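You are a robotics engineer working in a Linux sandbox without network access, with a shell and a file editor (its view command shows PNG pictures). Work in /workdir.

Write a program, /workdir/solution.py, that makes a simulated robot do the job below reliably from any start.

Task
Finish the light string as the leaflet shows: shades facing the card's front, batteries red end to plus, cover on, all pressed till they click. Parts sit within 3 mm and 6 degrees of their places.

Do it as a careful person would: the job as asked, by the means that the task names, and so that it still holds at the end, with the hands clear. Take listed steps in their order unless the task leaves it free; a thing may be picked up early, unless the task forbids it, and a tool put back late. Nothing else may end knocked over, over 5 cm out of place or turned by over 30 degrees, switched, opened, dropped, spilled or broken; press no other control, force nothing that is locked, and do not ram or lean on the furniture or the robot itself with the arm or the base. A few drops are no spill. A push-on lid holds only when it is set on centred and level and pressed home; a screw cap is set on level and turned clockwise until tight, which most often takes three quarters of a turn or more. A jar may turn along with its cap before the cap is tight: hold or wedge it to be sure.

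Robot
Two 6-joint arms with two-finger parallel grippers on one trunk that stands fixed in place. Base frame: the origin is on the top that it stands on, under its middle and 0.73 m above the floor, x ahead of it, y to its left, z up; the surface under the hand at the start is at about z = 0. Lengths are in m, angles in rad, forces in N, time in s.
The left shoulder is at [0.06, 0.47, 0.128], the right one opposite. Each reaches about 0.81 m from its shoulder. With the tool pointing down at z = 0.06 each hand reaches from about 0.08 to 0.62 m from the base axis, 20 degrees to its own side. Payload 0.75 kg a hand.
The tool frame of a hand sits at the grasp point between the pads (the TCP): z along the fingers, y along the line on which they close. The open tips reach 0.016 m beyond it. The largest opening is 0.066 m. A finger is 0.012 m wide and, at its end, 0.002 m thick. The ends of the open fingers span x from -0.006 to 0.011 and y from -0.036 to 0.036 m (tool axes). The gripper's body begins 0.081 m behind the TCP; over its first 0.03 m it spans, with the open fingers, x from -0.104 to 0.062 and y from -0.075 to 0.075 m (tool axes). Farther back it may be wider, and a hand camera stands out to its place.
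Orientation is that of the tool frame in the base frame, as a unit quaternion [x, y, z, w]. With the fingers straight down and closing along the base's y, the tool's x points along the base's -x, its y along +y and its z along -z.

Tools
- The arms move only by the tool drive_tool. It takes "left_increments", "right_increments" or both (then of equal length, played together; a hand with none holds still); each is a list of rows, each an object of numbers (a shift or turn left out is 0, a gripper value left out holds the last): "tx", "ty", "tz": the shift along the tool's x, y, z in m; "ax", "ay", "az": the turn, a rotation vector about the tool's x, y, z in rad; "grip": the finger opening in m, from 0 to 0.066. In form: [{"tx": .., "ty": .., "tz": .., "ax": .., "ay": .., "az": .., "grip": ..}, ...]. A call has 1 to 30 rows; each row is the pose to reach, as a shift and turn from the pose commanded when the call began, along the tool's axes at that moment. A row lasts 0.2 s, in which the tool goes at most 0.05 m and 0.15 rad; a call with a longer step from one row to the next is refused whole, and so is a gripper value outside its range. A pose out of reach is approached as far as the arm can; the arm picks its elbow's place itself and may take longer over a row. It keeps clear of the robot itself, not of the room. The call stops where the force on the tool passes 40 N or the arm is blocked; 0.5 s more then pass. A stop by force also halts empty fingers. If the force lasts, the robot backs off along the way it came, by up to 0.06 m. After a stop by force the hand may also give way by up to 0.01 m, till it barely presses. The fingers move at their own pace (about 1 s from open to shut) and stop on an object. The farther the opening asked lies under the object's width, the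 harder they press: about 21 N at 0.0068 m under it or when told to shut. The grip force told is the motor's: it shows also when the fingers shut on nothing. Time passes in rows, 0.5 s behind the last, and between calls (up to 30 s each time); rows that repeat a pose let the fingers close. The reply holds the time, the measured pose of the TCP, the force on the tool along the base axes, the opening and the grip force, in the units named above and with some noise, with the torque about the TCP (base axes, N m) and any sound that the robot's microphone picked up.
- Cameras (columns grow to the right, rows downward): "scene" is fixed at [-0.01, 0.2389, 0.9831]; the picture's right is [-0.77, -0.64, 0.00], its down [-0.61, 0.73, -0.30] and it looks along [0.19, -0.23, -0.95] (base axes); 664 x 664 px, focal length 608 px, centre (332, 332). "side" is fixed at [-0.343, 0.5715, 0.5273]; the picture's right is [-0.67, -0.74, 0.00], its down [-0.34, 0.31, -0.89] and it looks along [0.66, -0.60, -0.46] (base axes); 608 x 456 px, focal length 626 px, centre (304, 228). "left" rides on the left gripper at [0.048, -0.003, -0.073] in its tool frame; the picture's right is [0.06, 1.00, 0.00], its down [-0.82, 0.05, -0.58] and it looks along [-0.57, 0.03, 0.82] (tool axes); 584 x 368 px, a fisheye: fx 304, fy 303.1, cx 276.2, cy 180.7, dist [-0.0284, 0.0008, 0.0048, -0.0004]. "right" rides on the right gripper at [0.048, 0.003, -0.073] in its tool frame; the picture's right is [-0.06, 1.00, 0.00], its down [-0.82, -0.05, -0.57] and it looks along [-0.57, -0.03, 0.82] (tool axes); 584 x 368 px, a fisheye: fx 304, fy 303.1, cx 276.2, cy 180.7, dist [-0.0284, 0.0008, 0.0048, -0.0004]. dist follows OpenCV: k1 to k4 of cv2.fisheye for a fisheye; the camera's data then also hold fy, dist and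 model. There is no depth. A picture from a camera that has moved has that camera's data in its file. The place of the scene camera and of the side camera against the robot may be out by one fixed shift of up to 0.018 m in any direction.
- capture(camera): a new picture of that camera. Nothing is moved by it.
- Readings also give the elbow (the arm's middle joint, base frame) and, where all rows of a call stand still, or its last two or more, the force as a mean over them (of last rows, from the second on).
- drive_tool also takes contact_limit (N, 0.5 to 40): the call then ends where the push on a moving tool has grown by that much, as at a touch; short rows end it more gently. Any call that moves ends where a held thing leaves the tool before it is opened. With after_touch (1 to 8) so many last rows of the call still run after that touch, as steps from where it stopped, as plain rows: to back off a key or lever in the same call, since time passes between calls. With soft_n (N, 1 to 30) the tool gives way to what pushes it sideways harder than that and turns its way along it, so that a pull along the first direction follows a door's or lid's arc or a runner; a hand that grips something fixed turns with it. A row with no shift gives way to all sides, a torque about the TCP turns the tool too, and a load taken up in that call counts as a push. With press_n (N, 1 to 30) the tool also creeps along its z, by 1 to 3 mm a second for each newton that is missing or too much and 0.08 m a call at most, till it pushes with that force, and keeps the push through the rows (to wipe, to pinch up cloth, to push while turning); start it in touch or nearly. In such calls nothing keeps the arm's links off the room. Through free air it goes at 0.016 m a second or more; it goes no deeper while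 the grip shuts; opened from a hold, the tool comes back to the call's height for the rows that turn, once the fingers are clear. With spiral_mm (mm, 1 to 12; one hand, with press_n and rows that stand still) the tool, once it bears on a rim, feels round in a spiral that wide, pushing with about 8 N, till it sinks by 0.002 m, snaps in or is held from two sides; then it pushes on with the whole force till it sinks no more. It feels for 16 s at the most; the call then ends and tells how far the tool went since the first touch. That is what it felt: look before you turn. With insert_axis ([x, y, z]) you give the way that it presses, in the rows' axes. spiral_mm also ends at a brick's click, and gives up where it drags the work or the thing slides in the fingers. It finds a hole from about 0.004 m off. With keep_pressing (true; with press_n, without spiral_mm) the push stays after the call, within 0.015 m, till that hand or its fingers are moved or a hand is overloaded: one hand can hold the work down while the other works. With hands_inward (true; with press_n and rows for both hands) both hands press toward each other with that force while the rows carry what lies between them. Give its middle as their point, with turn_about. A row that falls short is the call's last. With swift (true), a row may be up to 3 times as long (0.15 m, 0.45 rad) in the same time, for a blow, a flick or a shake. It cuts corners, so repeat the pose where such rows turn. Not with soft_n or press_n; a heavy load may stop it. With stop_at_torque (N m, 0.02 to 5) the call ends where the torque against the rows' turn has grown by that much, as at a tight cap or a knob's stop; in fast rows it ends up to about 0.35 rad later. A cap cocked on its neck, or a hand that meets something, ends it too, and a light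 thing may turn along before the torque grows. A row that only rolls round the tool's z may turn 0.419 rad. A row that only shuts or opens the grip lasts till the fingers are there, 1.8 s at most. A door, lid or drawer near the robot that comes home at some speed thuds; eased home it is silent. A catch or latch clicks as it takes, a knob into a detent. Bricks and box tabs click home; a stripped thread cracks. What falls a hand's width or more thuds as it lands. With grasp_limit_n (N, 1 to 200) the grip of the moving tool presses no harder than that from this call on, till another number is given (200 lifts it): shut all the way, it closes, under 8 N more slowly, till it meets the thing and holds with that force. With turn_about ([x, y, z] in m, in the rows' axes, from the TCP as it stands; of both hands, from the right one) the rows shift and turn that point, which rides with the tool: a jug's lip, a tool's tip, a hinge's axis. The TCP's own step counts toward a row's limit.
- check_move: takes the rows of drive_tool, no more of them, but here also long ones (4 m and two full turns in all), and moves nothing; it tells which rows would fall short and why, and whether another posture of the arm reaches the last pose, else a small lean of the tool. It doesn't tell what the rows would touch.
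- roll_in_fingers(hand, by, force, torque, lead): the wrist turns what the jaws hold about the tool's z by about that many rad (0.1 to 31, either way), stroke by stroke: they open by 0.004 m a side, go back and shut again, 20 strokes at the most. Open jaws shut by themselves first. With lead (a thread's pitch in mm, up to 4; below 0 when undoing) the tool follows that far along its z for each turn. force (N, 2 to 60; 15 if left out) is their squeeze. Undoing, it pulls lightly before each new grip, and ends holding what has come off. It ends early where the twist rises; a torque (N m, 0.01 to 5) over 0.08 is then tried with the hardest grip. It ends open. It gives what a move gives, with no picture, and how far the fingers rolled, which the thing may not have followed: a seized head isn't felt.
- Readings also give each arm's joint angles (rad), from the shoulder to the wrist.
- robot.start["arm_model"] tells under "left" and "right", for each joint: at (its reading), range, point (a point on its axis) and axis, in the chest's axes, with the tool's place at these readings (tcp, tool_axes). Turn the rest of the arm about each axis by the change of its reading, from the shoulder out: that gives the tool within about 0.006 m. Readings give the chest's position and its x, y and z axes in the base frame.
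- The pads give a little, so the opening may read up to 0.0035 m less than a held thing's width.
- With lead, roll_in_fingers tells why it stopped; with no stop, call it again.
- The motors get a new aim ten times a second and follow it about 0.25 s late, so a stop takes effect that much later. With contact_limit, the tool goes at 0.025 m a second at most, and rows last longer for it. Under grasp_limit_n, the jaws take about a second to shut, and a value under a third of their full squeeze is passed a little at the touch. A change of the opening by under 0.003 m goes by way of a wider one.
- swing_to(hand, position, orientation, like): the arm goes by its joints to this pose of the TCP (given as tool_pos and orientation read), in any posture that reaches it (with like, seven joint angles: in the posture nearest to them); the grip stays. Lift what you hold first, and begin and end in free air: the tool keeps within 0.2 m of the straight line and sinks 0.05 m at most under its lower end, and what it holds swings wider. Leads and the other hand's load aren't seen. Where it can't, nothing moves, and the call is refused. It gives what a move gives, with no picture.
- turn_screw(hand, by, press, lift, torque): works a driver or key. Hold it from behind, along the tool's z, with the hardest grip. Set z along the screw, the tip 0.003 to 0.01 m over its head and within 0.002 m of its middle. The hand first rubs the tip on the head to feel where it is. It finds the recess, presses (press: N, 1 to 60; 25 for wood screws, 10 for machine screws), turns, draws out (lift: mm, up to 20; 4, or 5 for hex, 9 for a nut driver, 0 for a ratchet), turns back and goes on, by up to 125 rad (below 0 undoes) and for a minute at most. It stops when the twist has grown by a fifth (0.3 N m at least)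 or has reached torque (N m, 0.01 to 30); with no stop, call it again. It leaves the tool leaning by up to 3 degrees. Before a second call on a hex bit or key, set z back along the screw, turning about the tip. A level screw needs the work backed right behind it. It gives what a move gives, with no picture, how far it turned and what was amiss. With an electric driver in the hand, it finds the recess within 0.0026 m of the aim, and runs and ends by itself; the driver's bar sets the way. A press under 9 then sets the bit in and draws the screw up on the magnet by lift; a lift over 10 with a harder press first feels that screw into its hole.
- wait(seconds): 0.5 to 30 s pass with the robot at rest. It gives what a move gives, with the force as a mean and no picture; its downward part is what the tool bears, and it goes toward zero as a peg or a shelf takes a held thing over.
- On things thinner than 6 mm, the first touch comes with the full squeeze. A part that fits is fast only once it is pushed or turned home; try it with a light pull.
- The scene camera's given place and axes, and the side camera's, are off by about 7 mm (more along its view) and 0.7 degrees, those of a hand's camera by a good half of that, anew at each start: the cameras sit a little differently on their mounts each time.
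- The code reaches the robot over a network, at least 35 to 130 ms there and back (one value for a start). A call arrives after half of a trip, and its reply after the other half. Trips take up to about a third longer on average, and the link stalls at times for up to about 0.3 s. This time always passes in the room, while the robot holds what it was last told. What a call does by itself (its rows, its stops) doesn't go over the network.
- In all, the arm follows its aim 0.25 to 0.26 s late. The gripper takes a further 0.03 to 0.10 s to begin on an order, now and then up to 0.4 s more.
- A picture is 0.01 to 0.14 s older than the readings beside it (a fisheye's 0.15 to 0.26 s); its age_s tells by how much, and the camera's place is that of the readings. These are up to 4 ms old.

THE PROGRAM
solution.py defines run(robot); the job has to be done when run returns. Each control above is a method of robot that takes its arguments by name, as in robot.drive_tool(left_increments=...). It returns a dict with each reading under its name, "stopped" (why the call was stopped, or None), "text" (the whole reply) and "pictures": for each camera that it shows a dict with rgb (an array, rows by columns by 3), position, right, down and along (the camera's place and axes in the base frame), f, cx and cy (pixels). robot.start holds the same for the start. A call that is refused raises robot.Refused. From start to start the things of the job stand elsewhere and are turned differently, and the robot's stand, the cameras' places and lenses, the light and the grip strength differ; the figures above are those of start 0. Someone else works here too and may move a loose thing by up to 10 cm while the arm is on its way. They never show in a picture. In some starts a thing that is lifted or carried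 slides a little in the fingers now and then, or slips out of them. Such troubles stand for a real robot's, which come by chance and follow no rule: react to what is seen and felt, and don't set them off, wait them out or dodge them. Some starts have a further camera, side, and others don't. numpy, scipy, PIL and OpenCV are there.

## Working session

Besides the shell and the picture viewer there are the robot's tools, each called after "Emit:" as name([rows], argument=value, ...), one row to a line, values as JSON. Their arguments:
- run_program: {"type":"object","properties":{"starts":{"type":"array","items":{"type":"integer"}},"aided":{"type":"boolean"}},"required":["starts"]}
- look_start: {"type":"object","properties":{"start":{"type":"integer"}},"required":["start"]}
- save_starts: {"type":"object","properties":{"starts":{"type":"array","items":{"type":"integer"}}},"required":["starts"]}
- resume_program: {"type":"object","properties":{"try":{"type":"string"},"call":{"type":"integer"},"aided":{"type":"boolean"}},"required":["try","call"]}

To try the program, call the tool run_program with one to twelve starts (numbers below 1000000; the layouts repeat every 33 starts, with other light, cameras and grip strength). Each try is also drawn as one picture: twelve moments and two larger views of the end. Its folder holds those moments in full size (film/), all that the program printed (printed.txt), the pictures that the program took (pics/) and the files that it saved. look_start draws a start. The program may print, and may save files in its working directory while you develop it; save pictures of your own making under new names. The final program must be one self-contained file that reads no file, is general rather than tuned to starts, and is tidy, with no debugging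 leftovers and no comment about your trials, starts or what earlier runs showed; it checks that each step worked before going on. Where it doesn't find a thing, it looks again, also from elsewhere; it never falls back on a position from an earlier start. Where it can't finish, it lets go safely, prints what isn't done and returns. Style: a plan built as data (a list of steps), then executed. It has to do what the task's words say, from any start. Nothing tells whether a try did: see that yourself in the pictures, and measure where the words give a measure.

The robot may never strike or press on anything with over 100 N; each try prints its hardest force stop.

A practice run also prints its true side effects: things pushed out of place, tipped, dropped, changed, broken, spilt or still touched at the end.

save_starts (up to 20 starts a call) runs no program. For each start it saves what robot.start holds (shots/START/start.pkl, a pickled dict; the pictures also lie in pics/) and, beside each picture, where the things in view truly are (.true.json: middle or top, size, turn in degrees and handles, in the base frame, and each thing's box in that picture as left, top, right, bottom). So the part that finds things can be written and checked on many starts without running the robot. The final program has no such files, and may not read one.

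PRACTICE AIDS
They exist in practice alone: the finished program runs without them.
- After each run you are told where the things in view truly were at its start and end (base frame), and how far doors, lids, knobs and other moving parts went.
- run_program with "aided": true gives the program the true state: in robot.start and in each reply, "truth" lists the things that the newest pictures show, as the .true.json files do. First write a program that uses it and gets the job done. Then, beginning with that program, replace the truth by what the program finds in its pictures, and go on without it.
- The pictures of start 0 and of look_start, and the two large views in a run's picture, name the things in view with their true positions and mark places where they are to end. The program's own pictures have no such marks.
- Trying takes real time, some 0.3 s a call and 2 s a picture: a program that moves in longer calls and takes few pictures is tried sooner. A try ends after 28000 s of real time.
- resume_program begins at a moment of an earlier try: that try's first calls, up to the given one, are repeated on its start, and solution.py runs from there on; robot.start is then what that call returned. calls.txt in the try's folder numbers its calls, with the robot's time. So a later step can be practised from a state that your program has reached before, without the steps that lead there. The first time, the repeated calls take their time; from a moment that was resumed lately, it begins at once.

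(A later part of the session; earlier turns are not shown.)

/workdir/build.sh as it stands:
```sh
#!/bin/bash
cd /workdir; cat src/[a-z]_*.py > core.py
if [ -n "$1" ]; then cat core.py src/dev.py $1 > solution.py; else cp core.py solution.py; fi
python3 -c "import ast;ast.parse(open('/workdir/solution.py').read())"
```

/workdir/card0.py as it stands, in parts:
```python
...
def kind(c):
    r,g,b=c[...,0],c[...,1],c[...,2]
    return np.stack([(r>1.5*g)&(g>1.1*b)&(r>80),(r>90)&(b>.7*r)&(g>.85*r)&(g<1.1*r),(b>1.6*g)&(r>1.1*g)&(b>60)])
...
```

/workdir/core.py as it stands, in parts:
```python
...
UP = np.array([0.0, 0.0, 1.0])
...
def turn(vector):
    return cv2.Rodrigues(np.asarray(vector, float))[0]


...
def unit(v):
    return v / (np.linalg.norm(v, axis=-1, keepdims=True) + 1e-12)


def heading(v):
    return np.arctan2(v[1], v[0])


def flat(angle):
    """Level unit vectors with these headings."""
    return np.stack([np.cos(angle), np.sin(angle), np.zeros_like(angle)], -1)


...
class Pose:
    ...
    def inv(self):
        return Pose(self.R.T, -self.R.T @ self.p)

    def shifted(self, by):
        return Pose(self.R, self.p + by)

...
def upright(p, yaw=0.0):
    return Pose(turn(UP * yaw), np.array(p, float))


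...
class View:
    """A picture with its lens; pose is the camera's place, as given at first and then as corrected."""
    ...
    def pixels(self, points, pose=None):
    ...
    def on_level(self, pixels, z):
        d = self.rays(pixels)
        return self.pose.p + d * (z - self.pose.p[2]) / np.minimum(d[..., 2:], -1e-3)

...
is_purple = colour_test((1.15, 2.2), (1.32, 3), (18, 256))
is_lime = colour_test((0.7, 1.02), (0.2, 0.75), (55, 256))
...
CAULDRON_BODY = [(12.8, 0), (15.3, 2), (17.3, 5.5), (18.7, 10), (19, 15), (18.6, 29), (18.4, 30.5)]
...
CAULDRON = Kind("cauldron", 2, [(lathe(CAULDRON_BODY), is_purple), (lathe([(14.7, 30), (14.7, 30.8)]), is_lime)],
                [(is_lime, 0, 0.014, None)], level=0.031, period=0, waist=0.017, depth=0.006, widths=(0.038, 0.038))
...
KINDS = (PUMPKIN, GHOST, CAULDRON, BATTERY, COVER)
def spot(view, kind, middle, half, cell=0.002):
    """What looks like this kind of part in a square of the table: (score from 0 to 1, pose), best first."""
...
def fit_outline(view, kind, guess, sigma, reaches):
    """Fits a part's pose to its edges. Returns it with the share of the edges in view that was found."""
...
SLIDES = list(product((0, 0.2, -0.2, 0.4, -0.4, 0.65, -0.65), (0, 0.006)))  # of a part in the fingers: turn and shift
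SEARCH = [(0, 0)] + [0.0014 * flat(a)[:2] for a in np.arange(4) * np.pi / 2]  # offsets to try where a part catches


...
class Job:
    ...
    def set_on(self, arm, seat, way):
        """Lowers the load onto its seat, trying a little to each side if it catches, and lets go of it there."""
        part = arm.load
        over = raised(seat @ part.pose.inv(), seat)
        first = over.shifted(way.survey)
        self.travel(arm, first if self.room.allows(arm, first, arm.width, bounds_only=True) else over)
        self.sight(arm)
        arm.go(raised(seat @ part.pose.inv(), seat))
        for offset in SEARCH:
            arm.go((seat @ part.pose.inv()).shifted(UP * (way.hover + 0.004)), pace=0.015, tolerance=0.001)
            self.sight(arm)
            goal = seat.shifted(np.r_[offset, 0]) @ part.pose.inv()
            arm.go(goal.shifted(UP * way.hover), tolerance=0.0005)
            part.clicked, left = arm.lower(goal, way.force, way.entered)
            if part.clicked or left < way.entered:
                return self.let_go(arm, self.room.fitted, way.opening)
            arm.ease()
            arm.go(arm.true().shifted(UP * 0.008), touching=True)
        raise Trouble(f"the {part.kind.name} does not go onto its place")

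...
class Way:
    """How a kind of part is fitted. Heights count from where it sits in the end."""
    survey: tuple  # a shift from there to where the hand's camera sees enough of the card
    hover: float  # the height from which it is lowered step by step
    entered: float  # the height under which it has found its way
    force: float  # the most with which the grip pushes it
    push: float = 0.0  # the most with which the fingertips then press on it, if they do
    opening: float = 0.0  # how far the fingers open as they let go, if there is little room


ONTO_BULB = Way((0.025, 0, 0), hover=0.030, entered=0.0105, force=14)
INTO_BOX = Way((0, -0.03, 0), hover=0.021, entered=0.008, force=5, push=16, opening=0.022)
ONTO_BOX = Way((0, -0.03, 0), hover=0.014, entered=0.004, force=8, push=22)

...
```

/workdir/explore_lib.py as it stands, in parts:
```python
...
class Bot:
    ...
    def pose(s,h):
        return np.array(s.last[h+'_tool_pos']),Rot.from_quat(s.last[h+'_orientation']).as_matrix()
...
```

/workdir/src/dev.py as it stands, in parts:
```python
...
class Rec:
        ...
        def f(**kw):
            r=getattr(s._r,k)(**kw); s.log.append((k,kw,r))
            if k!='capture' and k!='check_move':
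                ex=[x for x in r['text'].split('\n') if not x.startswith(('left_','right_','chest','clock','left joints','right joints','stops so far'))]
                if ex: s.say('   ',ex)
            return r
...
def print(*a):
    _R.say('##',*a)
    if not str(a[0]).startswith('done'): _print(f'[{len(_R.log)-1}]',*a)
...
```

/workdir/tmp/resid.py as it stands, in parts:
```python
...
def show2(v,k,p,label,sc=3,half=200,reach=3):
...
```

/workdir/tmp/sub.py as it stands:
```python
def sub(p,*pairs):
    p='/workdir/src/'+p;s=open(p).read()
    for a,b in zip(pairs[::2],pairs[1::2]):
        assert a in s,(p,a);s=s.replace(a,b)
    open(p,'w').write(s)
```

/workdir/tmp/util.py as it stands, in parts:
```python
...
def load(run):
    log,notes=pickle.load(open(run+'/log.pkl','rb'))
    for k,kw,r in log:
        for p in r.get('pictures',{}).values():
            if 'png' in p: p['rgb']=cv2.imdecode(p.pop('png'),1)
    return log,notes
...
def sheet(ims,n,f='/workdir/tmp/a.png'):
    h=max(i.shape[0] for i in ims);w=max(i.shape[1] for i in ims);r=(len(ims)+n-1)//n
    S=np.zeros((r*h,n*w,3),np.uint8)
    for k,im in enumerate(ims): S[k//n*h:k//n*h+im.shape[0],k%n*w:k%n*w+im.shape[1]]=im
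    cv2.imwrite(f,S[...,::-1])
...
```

```bash
cd /workdir; ./build.sh; cat exp/drop.py; cat tmp/util.py; cat tmp/resid.py; cat tmp/replay.py; cat tmp/sub.py; ls runs | tail -30
```

```text
_rng=np.random.default_rng()
def _truth(job):
    for a in job.arms: job.park(a)
    r=job.robot.capture(camera='scene');T=r['truth'];T=T['things'] if isinstance(T,dict) else T
    if not hasattr(job,'shift'):
        c=[t for t in job.robot.start['truth'] if 'card' in t['name']][0];job.shift=(job.room.card.p-c['centre'])*[1,1,0]
    return [(t['name'],np.array(t['centre'])+job.shift,t) for t in T]
def _drop(job,kind):
    before=_truth(job)
    todo=[p for p in job.room.loose if p.kind is kind and not hasattr(p,'dropped')]
    part=todo[0];part.dropped=True
    near=job.nearest(part.pose.p)[0];part.turned=True
    job.study(near,part)
    for _ in range(2):
        grip=next(job.grips(job.nearest(part.pose.p),part,False))
        if job.pick(part,*grip): break
    arm=grip[0]
    if kind.lookalikes: to=job.room.card@upright(BOX+[_rng.uniform(-.05,.03),_rng.uniform(-.06,.01),0],_rng.uniform(-.6,.6))
    else: to=next(job.free_places(arm,arm))
    tool=raised(to@part.pose.inv(),to)
    if not kind.lookalikes: tool=tool.nudged(np.r_[_rng.normal(0,.25,2),0,0,0,0])
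    try: job.travel(arm,tool)
    except Trouble: pass
    arm.grip(min(arm.width+.006,OPEN));arm.load=None
    after=_truth(job)
    for name,p,t in after:
        if kind.name in name and (('cover' in name)==(kind is COVER)) and all(np.linalg.norm(p-q)>.004 for n,q,_ in before if n==name):
            part.pose=upright([*p[:2],0]);job.room.loose.append(part)
            _print(kind.name,'rolled %.0f'%(1000*np.linalg.norm((p-tool.p)[:2])),'z',t['centre'][2],'tilt',t.get('tilt'))
            a=job.nearest(p)[0];y0=_rng.uniform(-1,1);scene=len(_R.log)-1
            for y in (y0,y0+2):
                v=job.look_at(a,p,lambda yaw:abs(wrap(yaw-y)))
                _R.notes.append(dict(t='stray',kind=kind.name,call=v.call,arm=v.arm,cam=_P(v.pose),clear=np.packbits(v.clear>0),p=p,truth=t,scene=scene,scam=_P(job.overview.pose),card=_P(job.room.card),leaflet=_P(job.room.leaflet)))
def _try(job,kind):
    try: _drop(job,kind)
    except (Trouble,StopIteration) as e: _print('skip',kind.name,e);job.recover()
PLAN[1:]=[(f'drop {k.name}',_try,(k,)) for k in [PUMPKIN,GHOST,CAULDRON]*2+[BATTERY,COVER]]
import sys; sys.path.insert(0,'/workdir')
from core import *
import pickle,json,glob
np.set_printoptions(suppress=True,linewidth=170,precision=2)
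class Fake:
    class Refused(Exception): pass
    def __init__(s,st): s.start=st
def start(i): return pickle.load(open(f'/workdir/shots/{i}/start.pkl','rb'))
def pic(f):
    d=json.load(open(f[:-4]+'.json'));d['rgb']=cv2.imread(f)[...,::-1];return d
def load(run):
    log,notes=pickle.load(open(run+'/log.pkl','rb'))
    for k,kw,r in log:
        for p in r.get('pictures',{}).values():
            if 'png' in p: p['rgb']=cv2.imdecode(p.pop('png'),1)
    return log,notes
def draw(v,pts,sc=2,col=(0,255,255),im=None,box=None):
    if im is None: im=cv2.resize(v.rgb.clip(0,255).astype(np.uint8),None,fx=sc,fy=sc,interpolation=cv2.INTER_CUBIC)
    for u in np.reshape(pts,(-1,2)):
        if np.isfinite(u).all() and abs(u).max()<3000: cv2.circle(im,tuple(((u+.5)*sc*16-8).astype(int).tolist()),14,col,-1,cv2.LINE_AA,4)
    return im
def sheet(ims,n,f='/workdir/tmp/a.png'):
    h=max(i.shape[0] for i in ims);w=max(i.shape[1] for i in ims);r=(len(ims)+n-1)//n
    S=np.zeros((r*h,n*w,3),np.uint8)
    for k,im in enumerate(ims): S[k//n*h:k//n*h+im.shape[0],k%n*w:k%n*w+im.shape[1]]=im
    cv2.imwrite(f,S[...,::-1])
def things(i):
    out=[]
    for f in sorted(glob.glob(f'/workdir/shots/{i}/pics/*.true.json')):
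        for t in json.load(open(f))['things']:
            if not any(o['name']==t['name'] and np.allclose(o['centre'],t['centre'],atol=.004) for o in out): out.append(t)
    return out
def named(i,n): return [t for t in things(i) if n in t['name']]
exec(open('/workdir/tmp/refit.py').read())
def show2(v,k,p,label,sc=3,half=200,reach=3):
    im=cv2.resize((255*(v.rgb/255)**.7).astype(np.uint8),None,fx=sc,fy=sc,interpolation=cv2.INTER_CUBIC)
    for edge,used,bl in edges_shown(v,k,p):
        u,n=v.normals(p@edge.points,edge.tangents@p.R.T,edge.outward@p.R.T)
        f,w=v.edges(u,n,reach,tint,4 if k.faint else 6,edge.inside,edge.outside)
        vis=used&v.shows(u+3*n)&v.shows(u-3*n);e=((u-f)*n).sum(1)
        draw(v,u[vis&(w>0)&(abs(e)<1.2)],sc,(0,255,0),im);draw(v,u[vis&(w>0)&(abs(e)>=1.2)],sc,(255,255,0),im);draw(v,u[vis&(w==0)],sc,(255,0,255),im)
    u=(v.pixels(p@k.cloud.mean(0))*sc).astype(int).clip(0,[584*sc,368*sc])
    im=np.pad(im,((half,half),(half,half),(0,0)))[u[1]:u[1]+2*half,u[0]:u[0]+2*half].copy()
    cv2.putText(im,label,(4,16),0,.5,(255,255,0),1);return im
def finals(run,kind,by='measure_load'):
    log,notes=load(glob.glob('/workdir/runs/'+run)[0]);D={}
    for n in notes:
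        if n['t']=='fit' and n['by']==by and n['kind']==kind and (n['call'] not in D or n['share']>D[n['call']]['share']+.1): D[n['call']]=n
    return [(n,nview(log,n)) for n in D.values()]
# replay(run,N): runs that run's own solution.py on its logged replies up to call N; returns (module dict, job, frames)
exec(open('/workdir/tmp/util.py').read())
import types
class Stop(BaseException): pass
def replay(run,N):
    run=glob.glob(f'/workdir/runs/{run}')[0];log,_=load(run)
    m=types.ModuleType('sol');sys.modules['sol']=m
    exec(open(run+'/solution.py').read().split('# ======== dev harness')[0],m.__dict__)
    m.print=lambda *a:None
    class R:
        Refused=Fake.Refused;start=log[0][2];i=0;free=False
        def __getattr__(s,k):
            def f(**kw):
                if s.free: return {'text':'ok'}
                s.i+=1
                if s.i>N: raise Stop
                assert log[s.i][0]==k,(s.i,k,log[s.i][0]);return log[s.i][2]
            return f
    r=R()
    try: m.run(r)
    except Stop:
        tb=sys.exc_info()[2];fr={}
        while tb: fr[tb.tb_frame.f_code.co_name]=tb.tb_frame.f_locals;tb=tb.tb_next
    r.free=True
    return m,fr['run']['job'],fr,log
def sub(p,*pairs):
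    p='/workdir/src/'+p;s=open(p).read()
    for a,b in zip(pairs[::2],pairs[1::2]):
        assert a in s,(p,a);s=s.replace(a,b)
    open(p,'w').write(s)
014_start11
014_start12
014_start13
014_start19
014_start2
014_start3
014_start5
014_start6
014_start7
014_start8
014_start9
015_start19
015_start3
015_start6
015_start7
015_start9
016_start14
016_start15
016_start16
016_start17
016_start18
016_start5
017_start20
017_start21
017_start22
017_start23
018_start20
018_start21
018_start22
018_start23
```

```bash
cd /workdir; cat tmp/refit.py; cat > tmp/stray0.py <<'E'
exec(open('/workdir/tmp/resid.py').read())
S=[]
for run in sorted(glob.glob('/workdir/runs/018_*')):
    log,notes=load(run)
    for n in notes:
        if n['t']=='stray':
            S.append((run,n,log[n['call']][2]['pictures'][n['arm']],log[n['scene']][2]['pictures']['scene']))
pickle.dump(S,open('/workdir/tmp/strays.pkl','wb'))
for i,(run,n,_,_) in enumerate(S):
    if i%2==0: print(i,run[-7:],n['kind'],n['p']*1000,{k:v for k,v in n['truth'].items() if k not in('centre','box','name')})
E
python3 tmp/stray0.py
```

```text
import sys
__name__='x'
exec(open('/workdir/tmp/fits.py').read())
SIG={'measure_load':([0.01, 0.03, 0.01, 0.003, 0.001, 0.003], (16, 8, 4, 2, 2)),'locate':([0.003, 0.003, 0.1, 0.01, 0.01, 0.002], (16, 8, 4, 2, 2)),'inspect':([0.02, 0.02, 0.05, 0.002, 0.002, 0.004], (12, 6, 3, 2, 2))}
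def show(v,k,p,label,sc=2,half=170):
    pts=np.vstack([p@e.points[u] for e,u,_ in edges_shown(v,k,p)])
    im=draw(v,v.pixels(pts),sc);u=(v.pixels(p@k.cloud.mean(0))*sc).astype(int).clip(0,[584*sc,368*sc])
    im=np.pad(im,((half,half),(half,half),(0,0)))[u[1]:u[1]+2*half,u[0]:u[0]+2*half].copy()
    im=(255*(im/255)**.7).astype(np.uint8)
    cv2.putText(im,label,(4,16),0,.5,(255,255,0),1);return im
def each(runs,kind,by):
    for run in sorted(g for a in runs for g in glob.glob(f'/workdir/runs/{a}*')):
        log,notes=load(run)
        for n in notes:
            if n['t']=='fit' and n['kind']==kind and n['by']==by: yield run[-11:],n,nview(log,n)
0 start20 pumpkin [ 220.51 -323.59   20.  ] {'size': [0.04, 0.04, 0.039], 'yaw': -90.0, 'tilt': 90, 'foot_top_z': [-0.007, 0.047]}
2 start20 ghost [287.51 437.41  16.  ] {'size': [0.036, 0.036, 0.044], 'yaw': 125.0, 'tilt': 96, 'foot_top_z': [-0.01, 0.041]}
4 start20 cauldron [-32.49 117.41  17.  ] {'size': [0.038, 0.038, 0.033], 'yaw': -71.0, 'tilt': 0, 'foot_top_z': [0.0, 0.033]}
6 start20 pumpkin [ 85.51 135.41  20.  ] {'size': [0.04, 0.04, 0.039], 'yaw': 2.0, 'tilt': 0, 'foot_top_z': [0.0, 0.039]}
8 start20 ghost [  47.51 -203.59   16.  ] {'size': [0.036, 0.036, 0.044], 'yaw': -23.0, 'tilt': 96, 'foot_top_z': [-0.012, 0.043]}
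10 start20 cauldron [309.51 360.41  17.  ] {'size': [0.038, 0.038, 0.033], 'yaw': -82.0, 'tilt': 0, 'foot_top_z': [0.0, 0.033]}
12 start20 battery [239.51 -91.59  33.  ] {'size': [0.05, 0.014, 0.014], 'yaw': -76.0, 'tilt': 18, 'foot_top_z': [0.019, 0.046]}
14 start20 cover [210.51 -88.59  37.  ] {'size': [0.063, 0.059, 0.021], 'yaw': -75.0, 'tilt': 30, 'foot_top_z': [0.012, 0.062]}
16 start21 pumpkin [100.6   44.04  20.  ] {'size': [0.04, 0.04, 0.039], 'yaw': 19.0, 'tilt': 90, 'foot_top_z': [-0.004, 0.044]}
18 start21 ghost [291.6  305.04  16.  ] {'size': [0.036, 0.036, 0.044], 'yaw': -114.0, 'tilt': 96, 'foot_top_z': [-0.012, 0.043]}
20 start21 cauldron [ 36.6  166.04  17.  ] {'size': [0.038, 0.038, 0.033], 'yaw': -105.0, 'tilt': 180, 'foot_top_z': [0.0, 0.033]}
22 start21 pumpkin [ 399.6  -343.96   20.  ] {'size': [0.04, 0.04, 0.039], 'yaw': 143.0, 'tilt': 0, 'foot_top_z': [0.0, 0.039]}
24 start21 ghost [  59.6  -135.96   16.  ] {'size': [0.036, 0.036, 0.044], 'yaw': 30.0, 'tilt': 96, 'foot_top_z': [-0.011, 0.043]}
26 start21 cauldron [197.6  226.04  17.  ] {'size': [0.038, 0.038, 0.033], 'yaw': -2.0, 'tilt': 180, 'foot_top_z': [0.0, 0.033]}
28 start21 battery [ 294.6  -184.96   37.  ] {'size': [0.05, 0.014, 0.014], 'yaw': -54.0, 'tilt': 11, 'foot_top_z': [0.029, 0.045]}
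30 start21 cover [ 233.6  -240.96   18.  ] {'size': [0.063, 0.059, 0.021], 'yaw': 110.0, 'tilt': 14, 'foot_top_z': [0.0, 0.037]}
32 start22 pumpkin [120.2 193.3  20. ] {'size': [0.04, 0.04, 0.039], 'yaw': 37.0, 'tilt': 0, 'foot_top_z': [0.0, 0.039]}
34 start22 ghost [311.2 335.3  22. ] {'size': [0.036, 0.036, 0.044], 'yaw': -25.0, 'tilt': 0, 'foot_top_z': [0.0, 0.044]}
36 start22 cauldron [299.2 292.3  17. ] {'size': [0.038, 0.038, 0.033], 'yaw': 138.0, 'tilt': 180, 'foot_top_z': [0.0, 0.033]}
38 start22 pumpkin [ 500.2 -358.7   20. ] {'size': [0.04, 0.04, 0.039], 'yaw': -142.0, 'tilt': 0, 'foot_top_z': [0.0, 0.039]}
40 start22 ghost [  26.2 -262.7   16. ] {'size': [0.036, 0.036, 0.044], 'yaw': 52.0, 'tilt': 96, 'foot_top_z': [-0.009, 0.04]}
42 start22 cauldron [390.2 346.3  17. ] {'size': [0.038, 0.038, 0.033], 'yaw': -130.0, 'tilt': 0, 'foot_top_z': [0.0, 0.033]}
44 start22 battery [ 289.2 -153.7   15. ] {'size': [0.05, 0.014, 0.014], 'yaw': -98.0, 'tilt': 23, 'foot_top_z': [-0.002, 0.031]}
46 start22 cover [ 246.2 -108.7   34. ] {'size': [0.063, 0.059, 0.021], 'yaw': 114.0, 'tilt': 15, 'foot_top_z': [0.014, 0.055]}
48 start23 pumpkin [154.21 205.59  19.  ] {'size': [0.04, 0.04, 0.039], 'yaw': -65.0, 'tilt': 109, 'foot_top_z': [-0.008, 0.047]}
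```

```bash
cd /workdir; cat > tmp/stray1.py <<'E'
exec(open('/workdir/tmp/resid.py').read())
S=pickle.load(open('/workdir/tmp/strays.pkl','rb'))
def hv(i):
    run,n,p,sp=S[i];v=View(p);v.pose=Pose(*n['cam']);v.clear=np.unpackbits(n['clear'])[:368*584].reshape(368,584).astype(np.float32);return v
def sv(i):
    run,n,p,sp=S[i];v=View(sp);v.pose=Pose(*n['scam']);return v
def crop(v,p,half,sc,label=''):
    u=v.pixels(p).astype(int).clip(0,v.rgb.shape[1::-1]);im=(255*(v.rgb/255)**.7).astype(np.uint8)
    im=np.pad(im,((half,half),(half,half),(0,0)))[u[1]:u[1]+2*half,u[0]:u[0]+2*half]
    im=cv2.resize(im,None,fx=sc,fy=sc,interpolation=cv2.INTER_CUBIC);cv2.putText(im,label,(4,14),0,.45,(255,255,0),1);return im
E
cat > tmp/x.py <<'E'
exec(open('/workdir/tmp/stray1.py').read())
ims=[]
for i in range(0,len(S),2):
    n=S[i][1]
    if n['truth']['tilt']>5: ims+=[crop(sv(i),n['p'],35,3,f"{i} {n['kind']} {n['truth']['tilt']}"),crop(hv(i),n['p'],70,1.5),crop(hv(i+1),n['p'],70,1.5)]
sheet(ims,9)
E
rm -f tmp/a.png; python3 tmp/x.py
```

```text
Traceback (most recent call last):
  File "/workdir/tmp/x.py", line 5, in <module>
    if n['truth']['tilt']>5: ims+=[crop(sv(i),n['p'],35,3,f"{i} {n['kind']} {n['truth']['tilt']}"),crop(hv(i),n['p'],70,1.5),crop(hv(i+1),n['p'],70,1.5)]
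                                                                                                                                  ~~^^^^^
  File "<string>", line 4, in hv
IndexError: list index out of range
```

View /workdir/tmp/a.png

```text
The path /workdir/tmp/a.png does not exist. Please provide a valid path.
```

```bash
cd /workdir; sed -i 's/crop(hv(i+1),/crop(hv(min(i+1,len(S)-1)),/' tmp/x.py; python3 tmp/x.py
```

```text
(no output)
```

View /workdir/tmp/a.png

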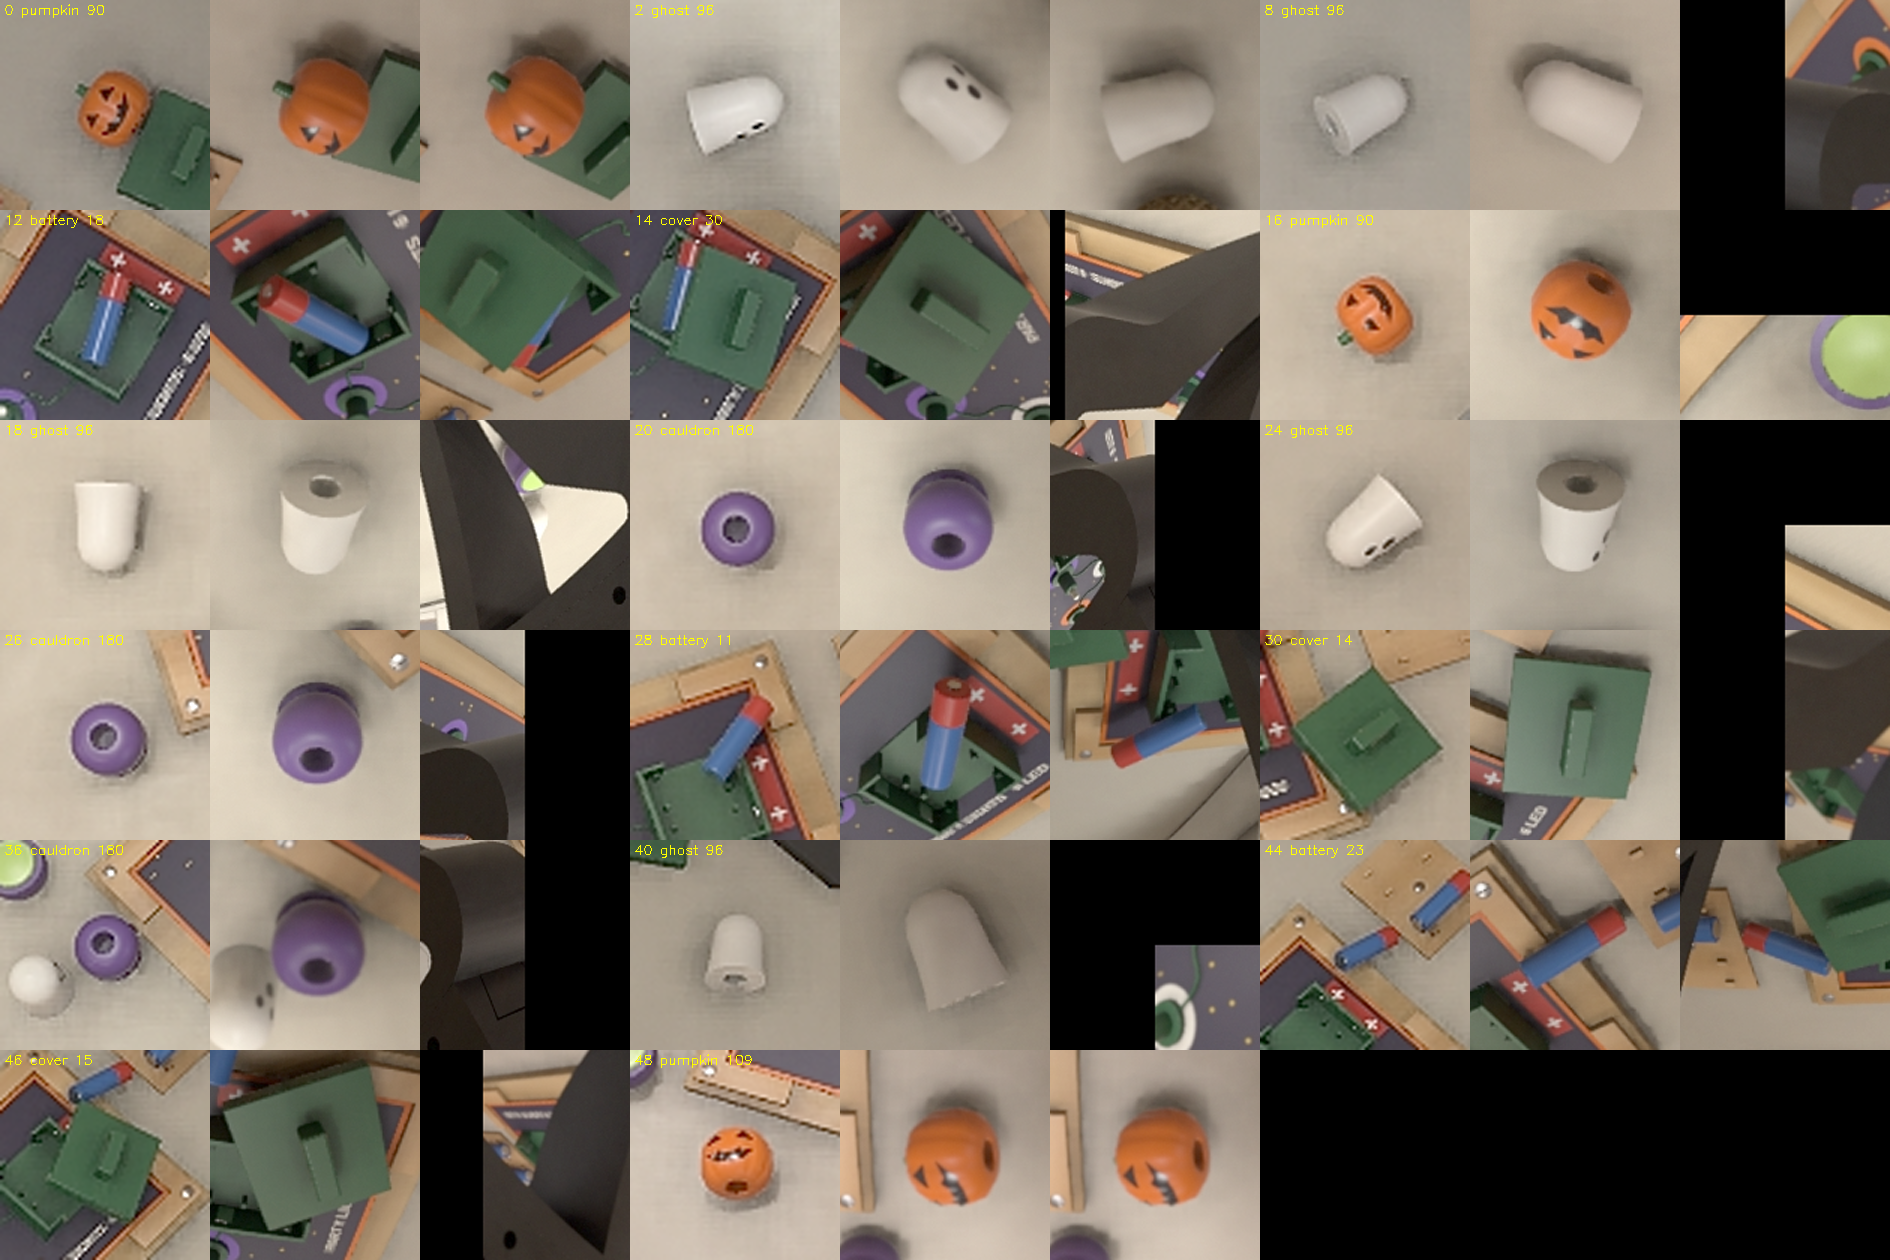

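```bash
cd /workdir; cp -r src keep/src_before_strays; cat > tmp/e.py <<'E'
exec(open('/workdir/tmp/sub.py').read())
sub('g_job.py',
'''SEARCH = [(0, 0)] + [0.0014 * flat(a)[:2] for a in np.arange(4) * np.pi / 2]  # offsets to try where a part catches
''','''SEARCH = 0.0014 * np.array([  # shifts along the tool's axes to try where a part catches
    (0, 0, 0), (1, 0, 0), (-1, 0, 0), (0, 1, 0), (0, -1, 0), (1, 1, 0), (-1, -1, 0), (1, -1, 0), (-1, 1, 0)])
''',
'''            goal = seat.shifted(np.r_[offset, 0]) @ part.pose.inv()
''','''            goal = seat.shifted(way.aim) @ part.pose.inv()
            goal = goal.shifted(goal.R @ offset)
''')
sub('h_plan.py',
'''    hover: float  #''','''    aim: tuple  # a shift from there to where it goes in most easily
    hover: float  #''',
'Way((0.025, 0, 0), hover','Way((0.025, 0, 0), (-0.0007, 0, 0), hover',
'INTO_BOX = Way((0, -0.03, 0), hover','INTO_BOX = Way((0, -0.03, 0), (0, -0.0007, 0), hover',
'ONTO_BOX = Way((0, -0.03, 0), hover','ONTO_BOX = Way((0, -0.03, 0), (-0.0005, -0.0005, 0), hover')
E
python3 tmp/e.py; ./build.sh
cat > tmp/x.py <<'E'
exec(open('/workdir/tmp/stray1.py').read())
import core,time
K={k.name:k for k in KINDS}
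def hidden(kind,points,eye):
    radii,heights=np.array(kind.profile).T/1000
    way=points[:,None]+unit(eye-points)[:,None]*np.arange(.003,.04,.002)[:,None]
    return (np.linalg.norm(way[...,:2],axis=-1)<np.interp(way[...,2],heights,radii,0,0)-.0015).any(1)
CAULDRON.profile=CAULDRON_BODY
CAULDRON.marks=[(lambda c:is_lime(c)|is_purple(c),0,.018,None)];CAULDRON.level=.02
_es=core.edges_shown
def es(view,kind,pose):
    eye=pose.inv()@view.pose.p
    for j,(e,u,b) in enumerate(_es(view,kind,pose)):
        yield e,(u&~hidden(kind,e.points,eye) if kind.profile and j else u),b
core.edges_shown=edges_shown=es
def resting(kind,view,seen,yaw,tilt,floor):
    R=turn(UP*yaw)@turn([0,tilt,0]);mid=R@(UP*kind.cloud[:,2].max()/2)
    z=floor-(kind.cloud@R.T)[:,2].min()
    return Pose(R,view.on_level(view.pixels(seen+UP*kind.level),z+mid[2])-mid)
ims=[]
for i,(run,n,_,_) in enumerate(S):
    k=K[n['kind']]
    if not k.profile: continue
    v=hv(i);sp=spot(v,k,n['p'],.06)
    ss=spot(sv(i),k,n['p'],.06)
    if not sp: print(i,k.name,n['truth']['tilt'],'no spot');continue
    t=time.time();seen=sp[0][1].p*[1,1,0]
    up=fit_outline(v,k,upright(seen),[.003,.003,.001,.01,.01,.002],(16,8,4,2,2))
    H=[(np.pi/2,a) for a in np.arange(12)*np.pi/6]+[(np.pi,0)]*(k is CAULDRON)
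    F=sorted([(*fit_outline(v,k,resting(k,v,seen,a,tl,0),[.15,.15,.15,.01,.01,.003],(16,8,4,2,2)),tl,a) for tl,a in H],key=lambda f:-f[1])
    d=lambda f:'%.2f t%3.0f b%4.0f'%(f[1],np.degrees(np.arccos(f[0].R[2,2].clip(-1,1))),np.degrees(heading(f[0].R[:,2])))
    print(i,k.name[:5],'%3d'%n['truth']['tilt'],'scene %.2f'%(ss[0][0] if ss else 0),'spot %.2f'%sp[0][0],'up %.2f |'%up[1],' | '.join(d(f) for f in F[:4]),(F[0][0]@(UP*k.extent[2]/2)-n['p'])*1000,'%.1fs'%(time.time()-t))
    if n['truth']['tilt']>5: ims.append(show2(v,k,F[0][0],f'{i} {F[0][1]:.2f}',2,110))
sheet(ims,8)
E
rm -f tmp/a.png; python3 tmp/x.py
```

```text
0 pumpk  90 scene 0.98 spot 0.78 up 0.53 | 0.90 t 94 b   3 | 0.77 t 85 b-177 | 0.74 t 88 b   9 | 0.74 t 87 b-174 [ 0.53 -2.    1.11] 0.2s
1 pumpk  90 scene 0.98 spot 0.77 up 0.54 | 0.92 t 96 b   4 | 0.81 t 91 b  96 | 0.81 t 93 b 115 | 0.81 t 85 b-173 [ 0.72 -2.9   1.24] 0.2s
2 ghost  96 scene 0.64 spot 0.66 up 0.50 | 0.67 t 99 b  31 | 0.54 t 95 b  49 | 0.53 t126 b   6 | 0.47 t113 b -13 [ 8.83  7.94 -5.55] 0.1s
3 ghost  96 scene 0.64 spot 0.66 up 0.28 | 0.57 t104 b  78 | 0.55 t 96 b  71 | 0.54 t 93 b -36 | 0.53 t 88 b -15 [-0.9   9.84 -5.06] 0.1s
4 cauld   0 scene 0.58 spot 0.85 up 0.83 | 0.64 t172 b -28 | 0.62 t 92 b -39 | 0.55 t 96 b -36 | 0.39 t 95 b  -5 [-0.16 -1.14 -1.19] 0.2s
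5 pumpk   0 scene 0.94 spot 0.80 up 0.84 | 0.98 t102 b   4 | 0.97 t100 b  30 | 0.97 t100 b  55 | 0.88 t 98 b -34 [ 2.11  0.01 -5.93] 0.2s
6 pumpk   0 scene 0.94 spot 0.80 up 0.81 | 0.98 t 99 b 146 | 0.97 t 99 b 121 | 0.89 t104 b-156 | 0.88 t101 b-173 [-3.48  1.86 -5.7 ] 0.2s
7 ghost  96 scene 0.70 spot 0.72 up 0.38 | 0.97 t 93 b-121 | 0.97 t 94 b-121 | 0.78 t108 b-111 | 0.51 t110 b  58 [ 0.03  0.38 -0.45] 0.1s
8 ghost  96 scene 0.70 spot 0.62 up 0.39 | 0.67 t104 b  34 | 0.66 t109 b-109 | 0.61 t 96 b-119 | 0.57 t115 b   9 [ 7.13  6.86 -4.2 ] 0.1s
9 cauld   0 scene 0.63 spot 0.81 up 0.73 | 0.51 t 92 b -31 | 0.51 t180 b-165 | 0.50 t102 b  53 | 0.44 t 89 b -16 [-0.58  1.07 -1.92] 0.2s
10 cauld   0 scene 0.63 spot 0.80 up 0.65 | 0.48 t168 b 111 | 0.43 t 79 b  82 | 0.36 t 89 b  53 | 0.30 t 95 b-169 [-0.59  5.38  1.37] 0.2s
15 pumpk  90 scene 0.98 spot 0.91 up 0.41 | 0.75 t 91 b 110 | 0.70 t 91 b 109 | 0.69 t 89 b 119 | 0.64 t 91 b -70 [ 2.02 -0.78 -5.  ] 0.2s
16 pumpk  90 scene 0.98 spot 0.66 up 0.65 | 0.94 t 87 b 111 | 0.91 t 96 b-176 | 0.89 t 88 b 102 | 0.86 t100 b-166 [-0.06 -0.6  -0.59] 0.2s
17 ghost  96 scene 0.63 spot 0.62 up 0.38 | 0.66 t 84 b 168 | 0.66 t 99 b   4 | 0.58 t107 b  49 | 0.57 t 94 b -26 [ 5.53 -1.11 -1.  ] 0.1s
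18 ghost  96 scene 0.63 spot 0.84 up 0.56 | 0.65 t106 b 162 | 0.63 t112 b 162 | 0.44 t 89 b  77 | 0.42 t 97 b-160 [-10.26   3.06  -8.02] 0.1s
19 cauld 180 scene 0.80 spot 0.84 up 0.45 | 0.80 t179 b  58 | 0.69 t 96 b -37 | 0.66 t 96 b -29 | 0.57 t 97 b -12 [-0.86 -1.27 -1.74] 0.2s
20 cauld 180 scene 0.80 spot 0.88 up 0.40 | 0.74 t177 b -37 | 0.64 t 98 b 114 | 0.59 t 99 b  97 | 0.47 t 96 b  35 [-0.43 -0.03 -1.6 ] 0.2s
21 pumpk   0 scene 0.93 spot 0.82 up 0.86 | 1.00 t 94 b  30 | 0.94 t100 b  60 | 0.89 t101 b  94 | 0.87 t102 b 113 [-1.22  0.14 -2.91] 0.2s
22 pumpk   0 scene 0.93 spot 0.80 up 0.81 | 0.97 t 95 b 177 | 0.92 t101 b 156 | 0.91 t101 b-156 | 0.86 t103 b  96 [-5.28  0.01 -3.58] 0.2s
23 ghost  96 scene 0.64 spot 0.66 up 0.37 | 0.95 t 95 b 113 | 0.88 t103 b 106 | 0.59 t108 b -31 | 0.53 t 88 b -57 [-0.69  0.26 -0.99] 0.1s
24 ghost  96 scene 0.64 spot 0.87 up 0.46 | 0.86 t 92 b 111 | 0.86 t 93 b 111 | 0.54 t 94 b 141 | 0.47 t 88 b  57 [ 0.68 -0.69 -1.8 ] 0.1s
25 cauld 180 scene 0.81 spot 0.85 up 0.41 | 0.67 t172 b-149 | 0.57 t 94 b  31 | 0.56 t 99 b  16 | 0.54 t100 b  53 [ 0.71  0.94 -0.98] 0.2s
26 cauld 180 scene 0.81 spot 0.91 up 0.35 | 0.77 t134 b 119 | 0.75 t133 b 147 | 0.64 t175 b 105 | 0.48 t114 b -25 [-6.22  4.93 -6.  ] 0.2s
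31 pumpk   0 scene 0.96 spot 0.79 up 0.88 | 1.00 t 99 b  -2 | 0.99 t104 b  21 | 0.91 t 95 b -23 | 0.90 t102 b  63 [ 1.17  0.06 -4.94] 0.2s
32 pumpk   0 scene 0.96 spot 0.81 up 0.75 | 0.97 t 92 b 115 | 0.96 t101 b 141 | 0.94 t 99 b 104 | 0.89 t104 b  59 [-2.51  2.59 -4.71] 0.2s
33 ghost   0 scene 0.83 spot 0.68 up 0.77 | 0.64 t 86 b 108 | 0.57 t 97 b-128 | 0.53 t 95 b  92 | 0.48 t108 b -46 [ 12.61 -13.28  -4.89] 0.1s
34 ghost   0 scene 0.83 spot 0.71 up 0.78 | 0.45 t115 b  84 | 0.45 t 94 b 162 | 0.43 t113 b  70 | 0.43 t103 b 154 [  3.92  23.74 -15.47] 0.1s
35 cauld 180 scene 0.90 spot 0.90 up 0.45 | 0.76 t178 b 131 | 0.65 t 96 b  -1 | 0.54 t100 b -13 | 0.53 t102 b  24 [ 0.8   0.39 -0.6 ] 0.2s
36 cauld 180 scene 0.90 spot 0.89 up 0.34 | 0.79 t131 b  96 | 0.76 t134 b 150 | 0.75 t132 b 100 | 0.58 t169 b 129 [-7.39  8.73 -9.45] 0.2s
37 pumpk   0 scene 0.81 spot 0.78 up 0.90 | 0.99 t 97 b  27 | 0.94 t 99 b  47 | 0.93 t 91 b   8 | 0.86 t 96 b -33 [ 1.8   0.87 -2.95] 0.2s
38 pumpk   0 scene 0.81 spot 0.78 up 0.83 | 0.94 t 98 b 146 | 0.92 t100 b 119 | 0.90 t 92 b  86 | 0.89 t100 b  66 [-2.62 -0.97 -2.97] 0.2s
39 ghost  96 scene 0.70 spot 0.75 up 0.40 | 0.59 t 99 b-122 | 0.53 t 87 b-142 | 0.51 t113 b -91 | 0.51 t106 b -36 [ 9.7  -2.01 -0.58] 0.1s
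40 ghost  96 scene 0.70 spot 0.37 up 0.32 | 0.99 t 92 b -57 | 0.99 t 93 b -56 | 0.97 t 93 b -57 | 0.54 t 91 b 114 [-1.25 -1.12 -0.47] 0.1s
41 cauld   0 scene 0.70 spot 0.78 up 0.64 | 0.46 t170 b  30 | 0.42 t 86 b  30 | 0.38 t 90 b -28 | 0.30 t106 b 133 [5.04 1.96 1.75] 0.2s
42 cauld   0 scene 0.70 spot 0.66 up 0.39 | 0.16 t 91 b  50 | 0.15 t 91 b-149 | 0.14 t 83 b-120 | 0.14 t 84 b -54 [-2.93  0.92  1.22] 0.2s
47 pumpk 109 scene 0.98 spot 0.73 up 0.62 | 0.95 t 91 b -44 | 0.91 t 94 b  31 | 0.87 t 97 b  38 | 0.86 t 98 b   8 [-0.68 -2.81  0.1 ] 0.2s
48 pumpk 109 scene 0.98 spot 0.78 up 0.67 | 0.93 t 92 b  96 | 0.91 t 94 b 109 | 0.88 t103 b  23 | 0.76 t103 b  62 [-3.17  2.15  0.91] 0.2s
```

View /workdir/tmp/a.png

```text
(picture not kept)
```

```bash
cd /workdir; git status 2>/dev/null | head -3; diff -rq src keep/src_before_strays; grep -n "SEARCH" src/*.py
```

```text
Files src/g_job.py and keep/src_before_strays/g_job.py differ
Files src/h_plan.py and keep/src_before_strays/h_plan.py differ
src/g_job.py:9:SEARCH = 0.0014 * np.array([  # shifts along the tool's axes to try where a part catches
src/g_job.py:393:        for offset in SEARCH:
```

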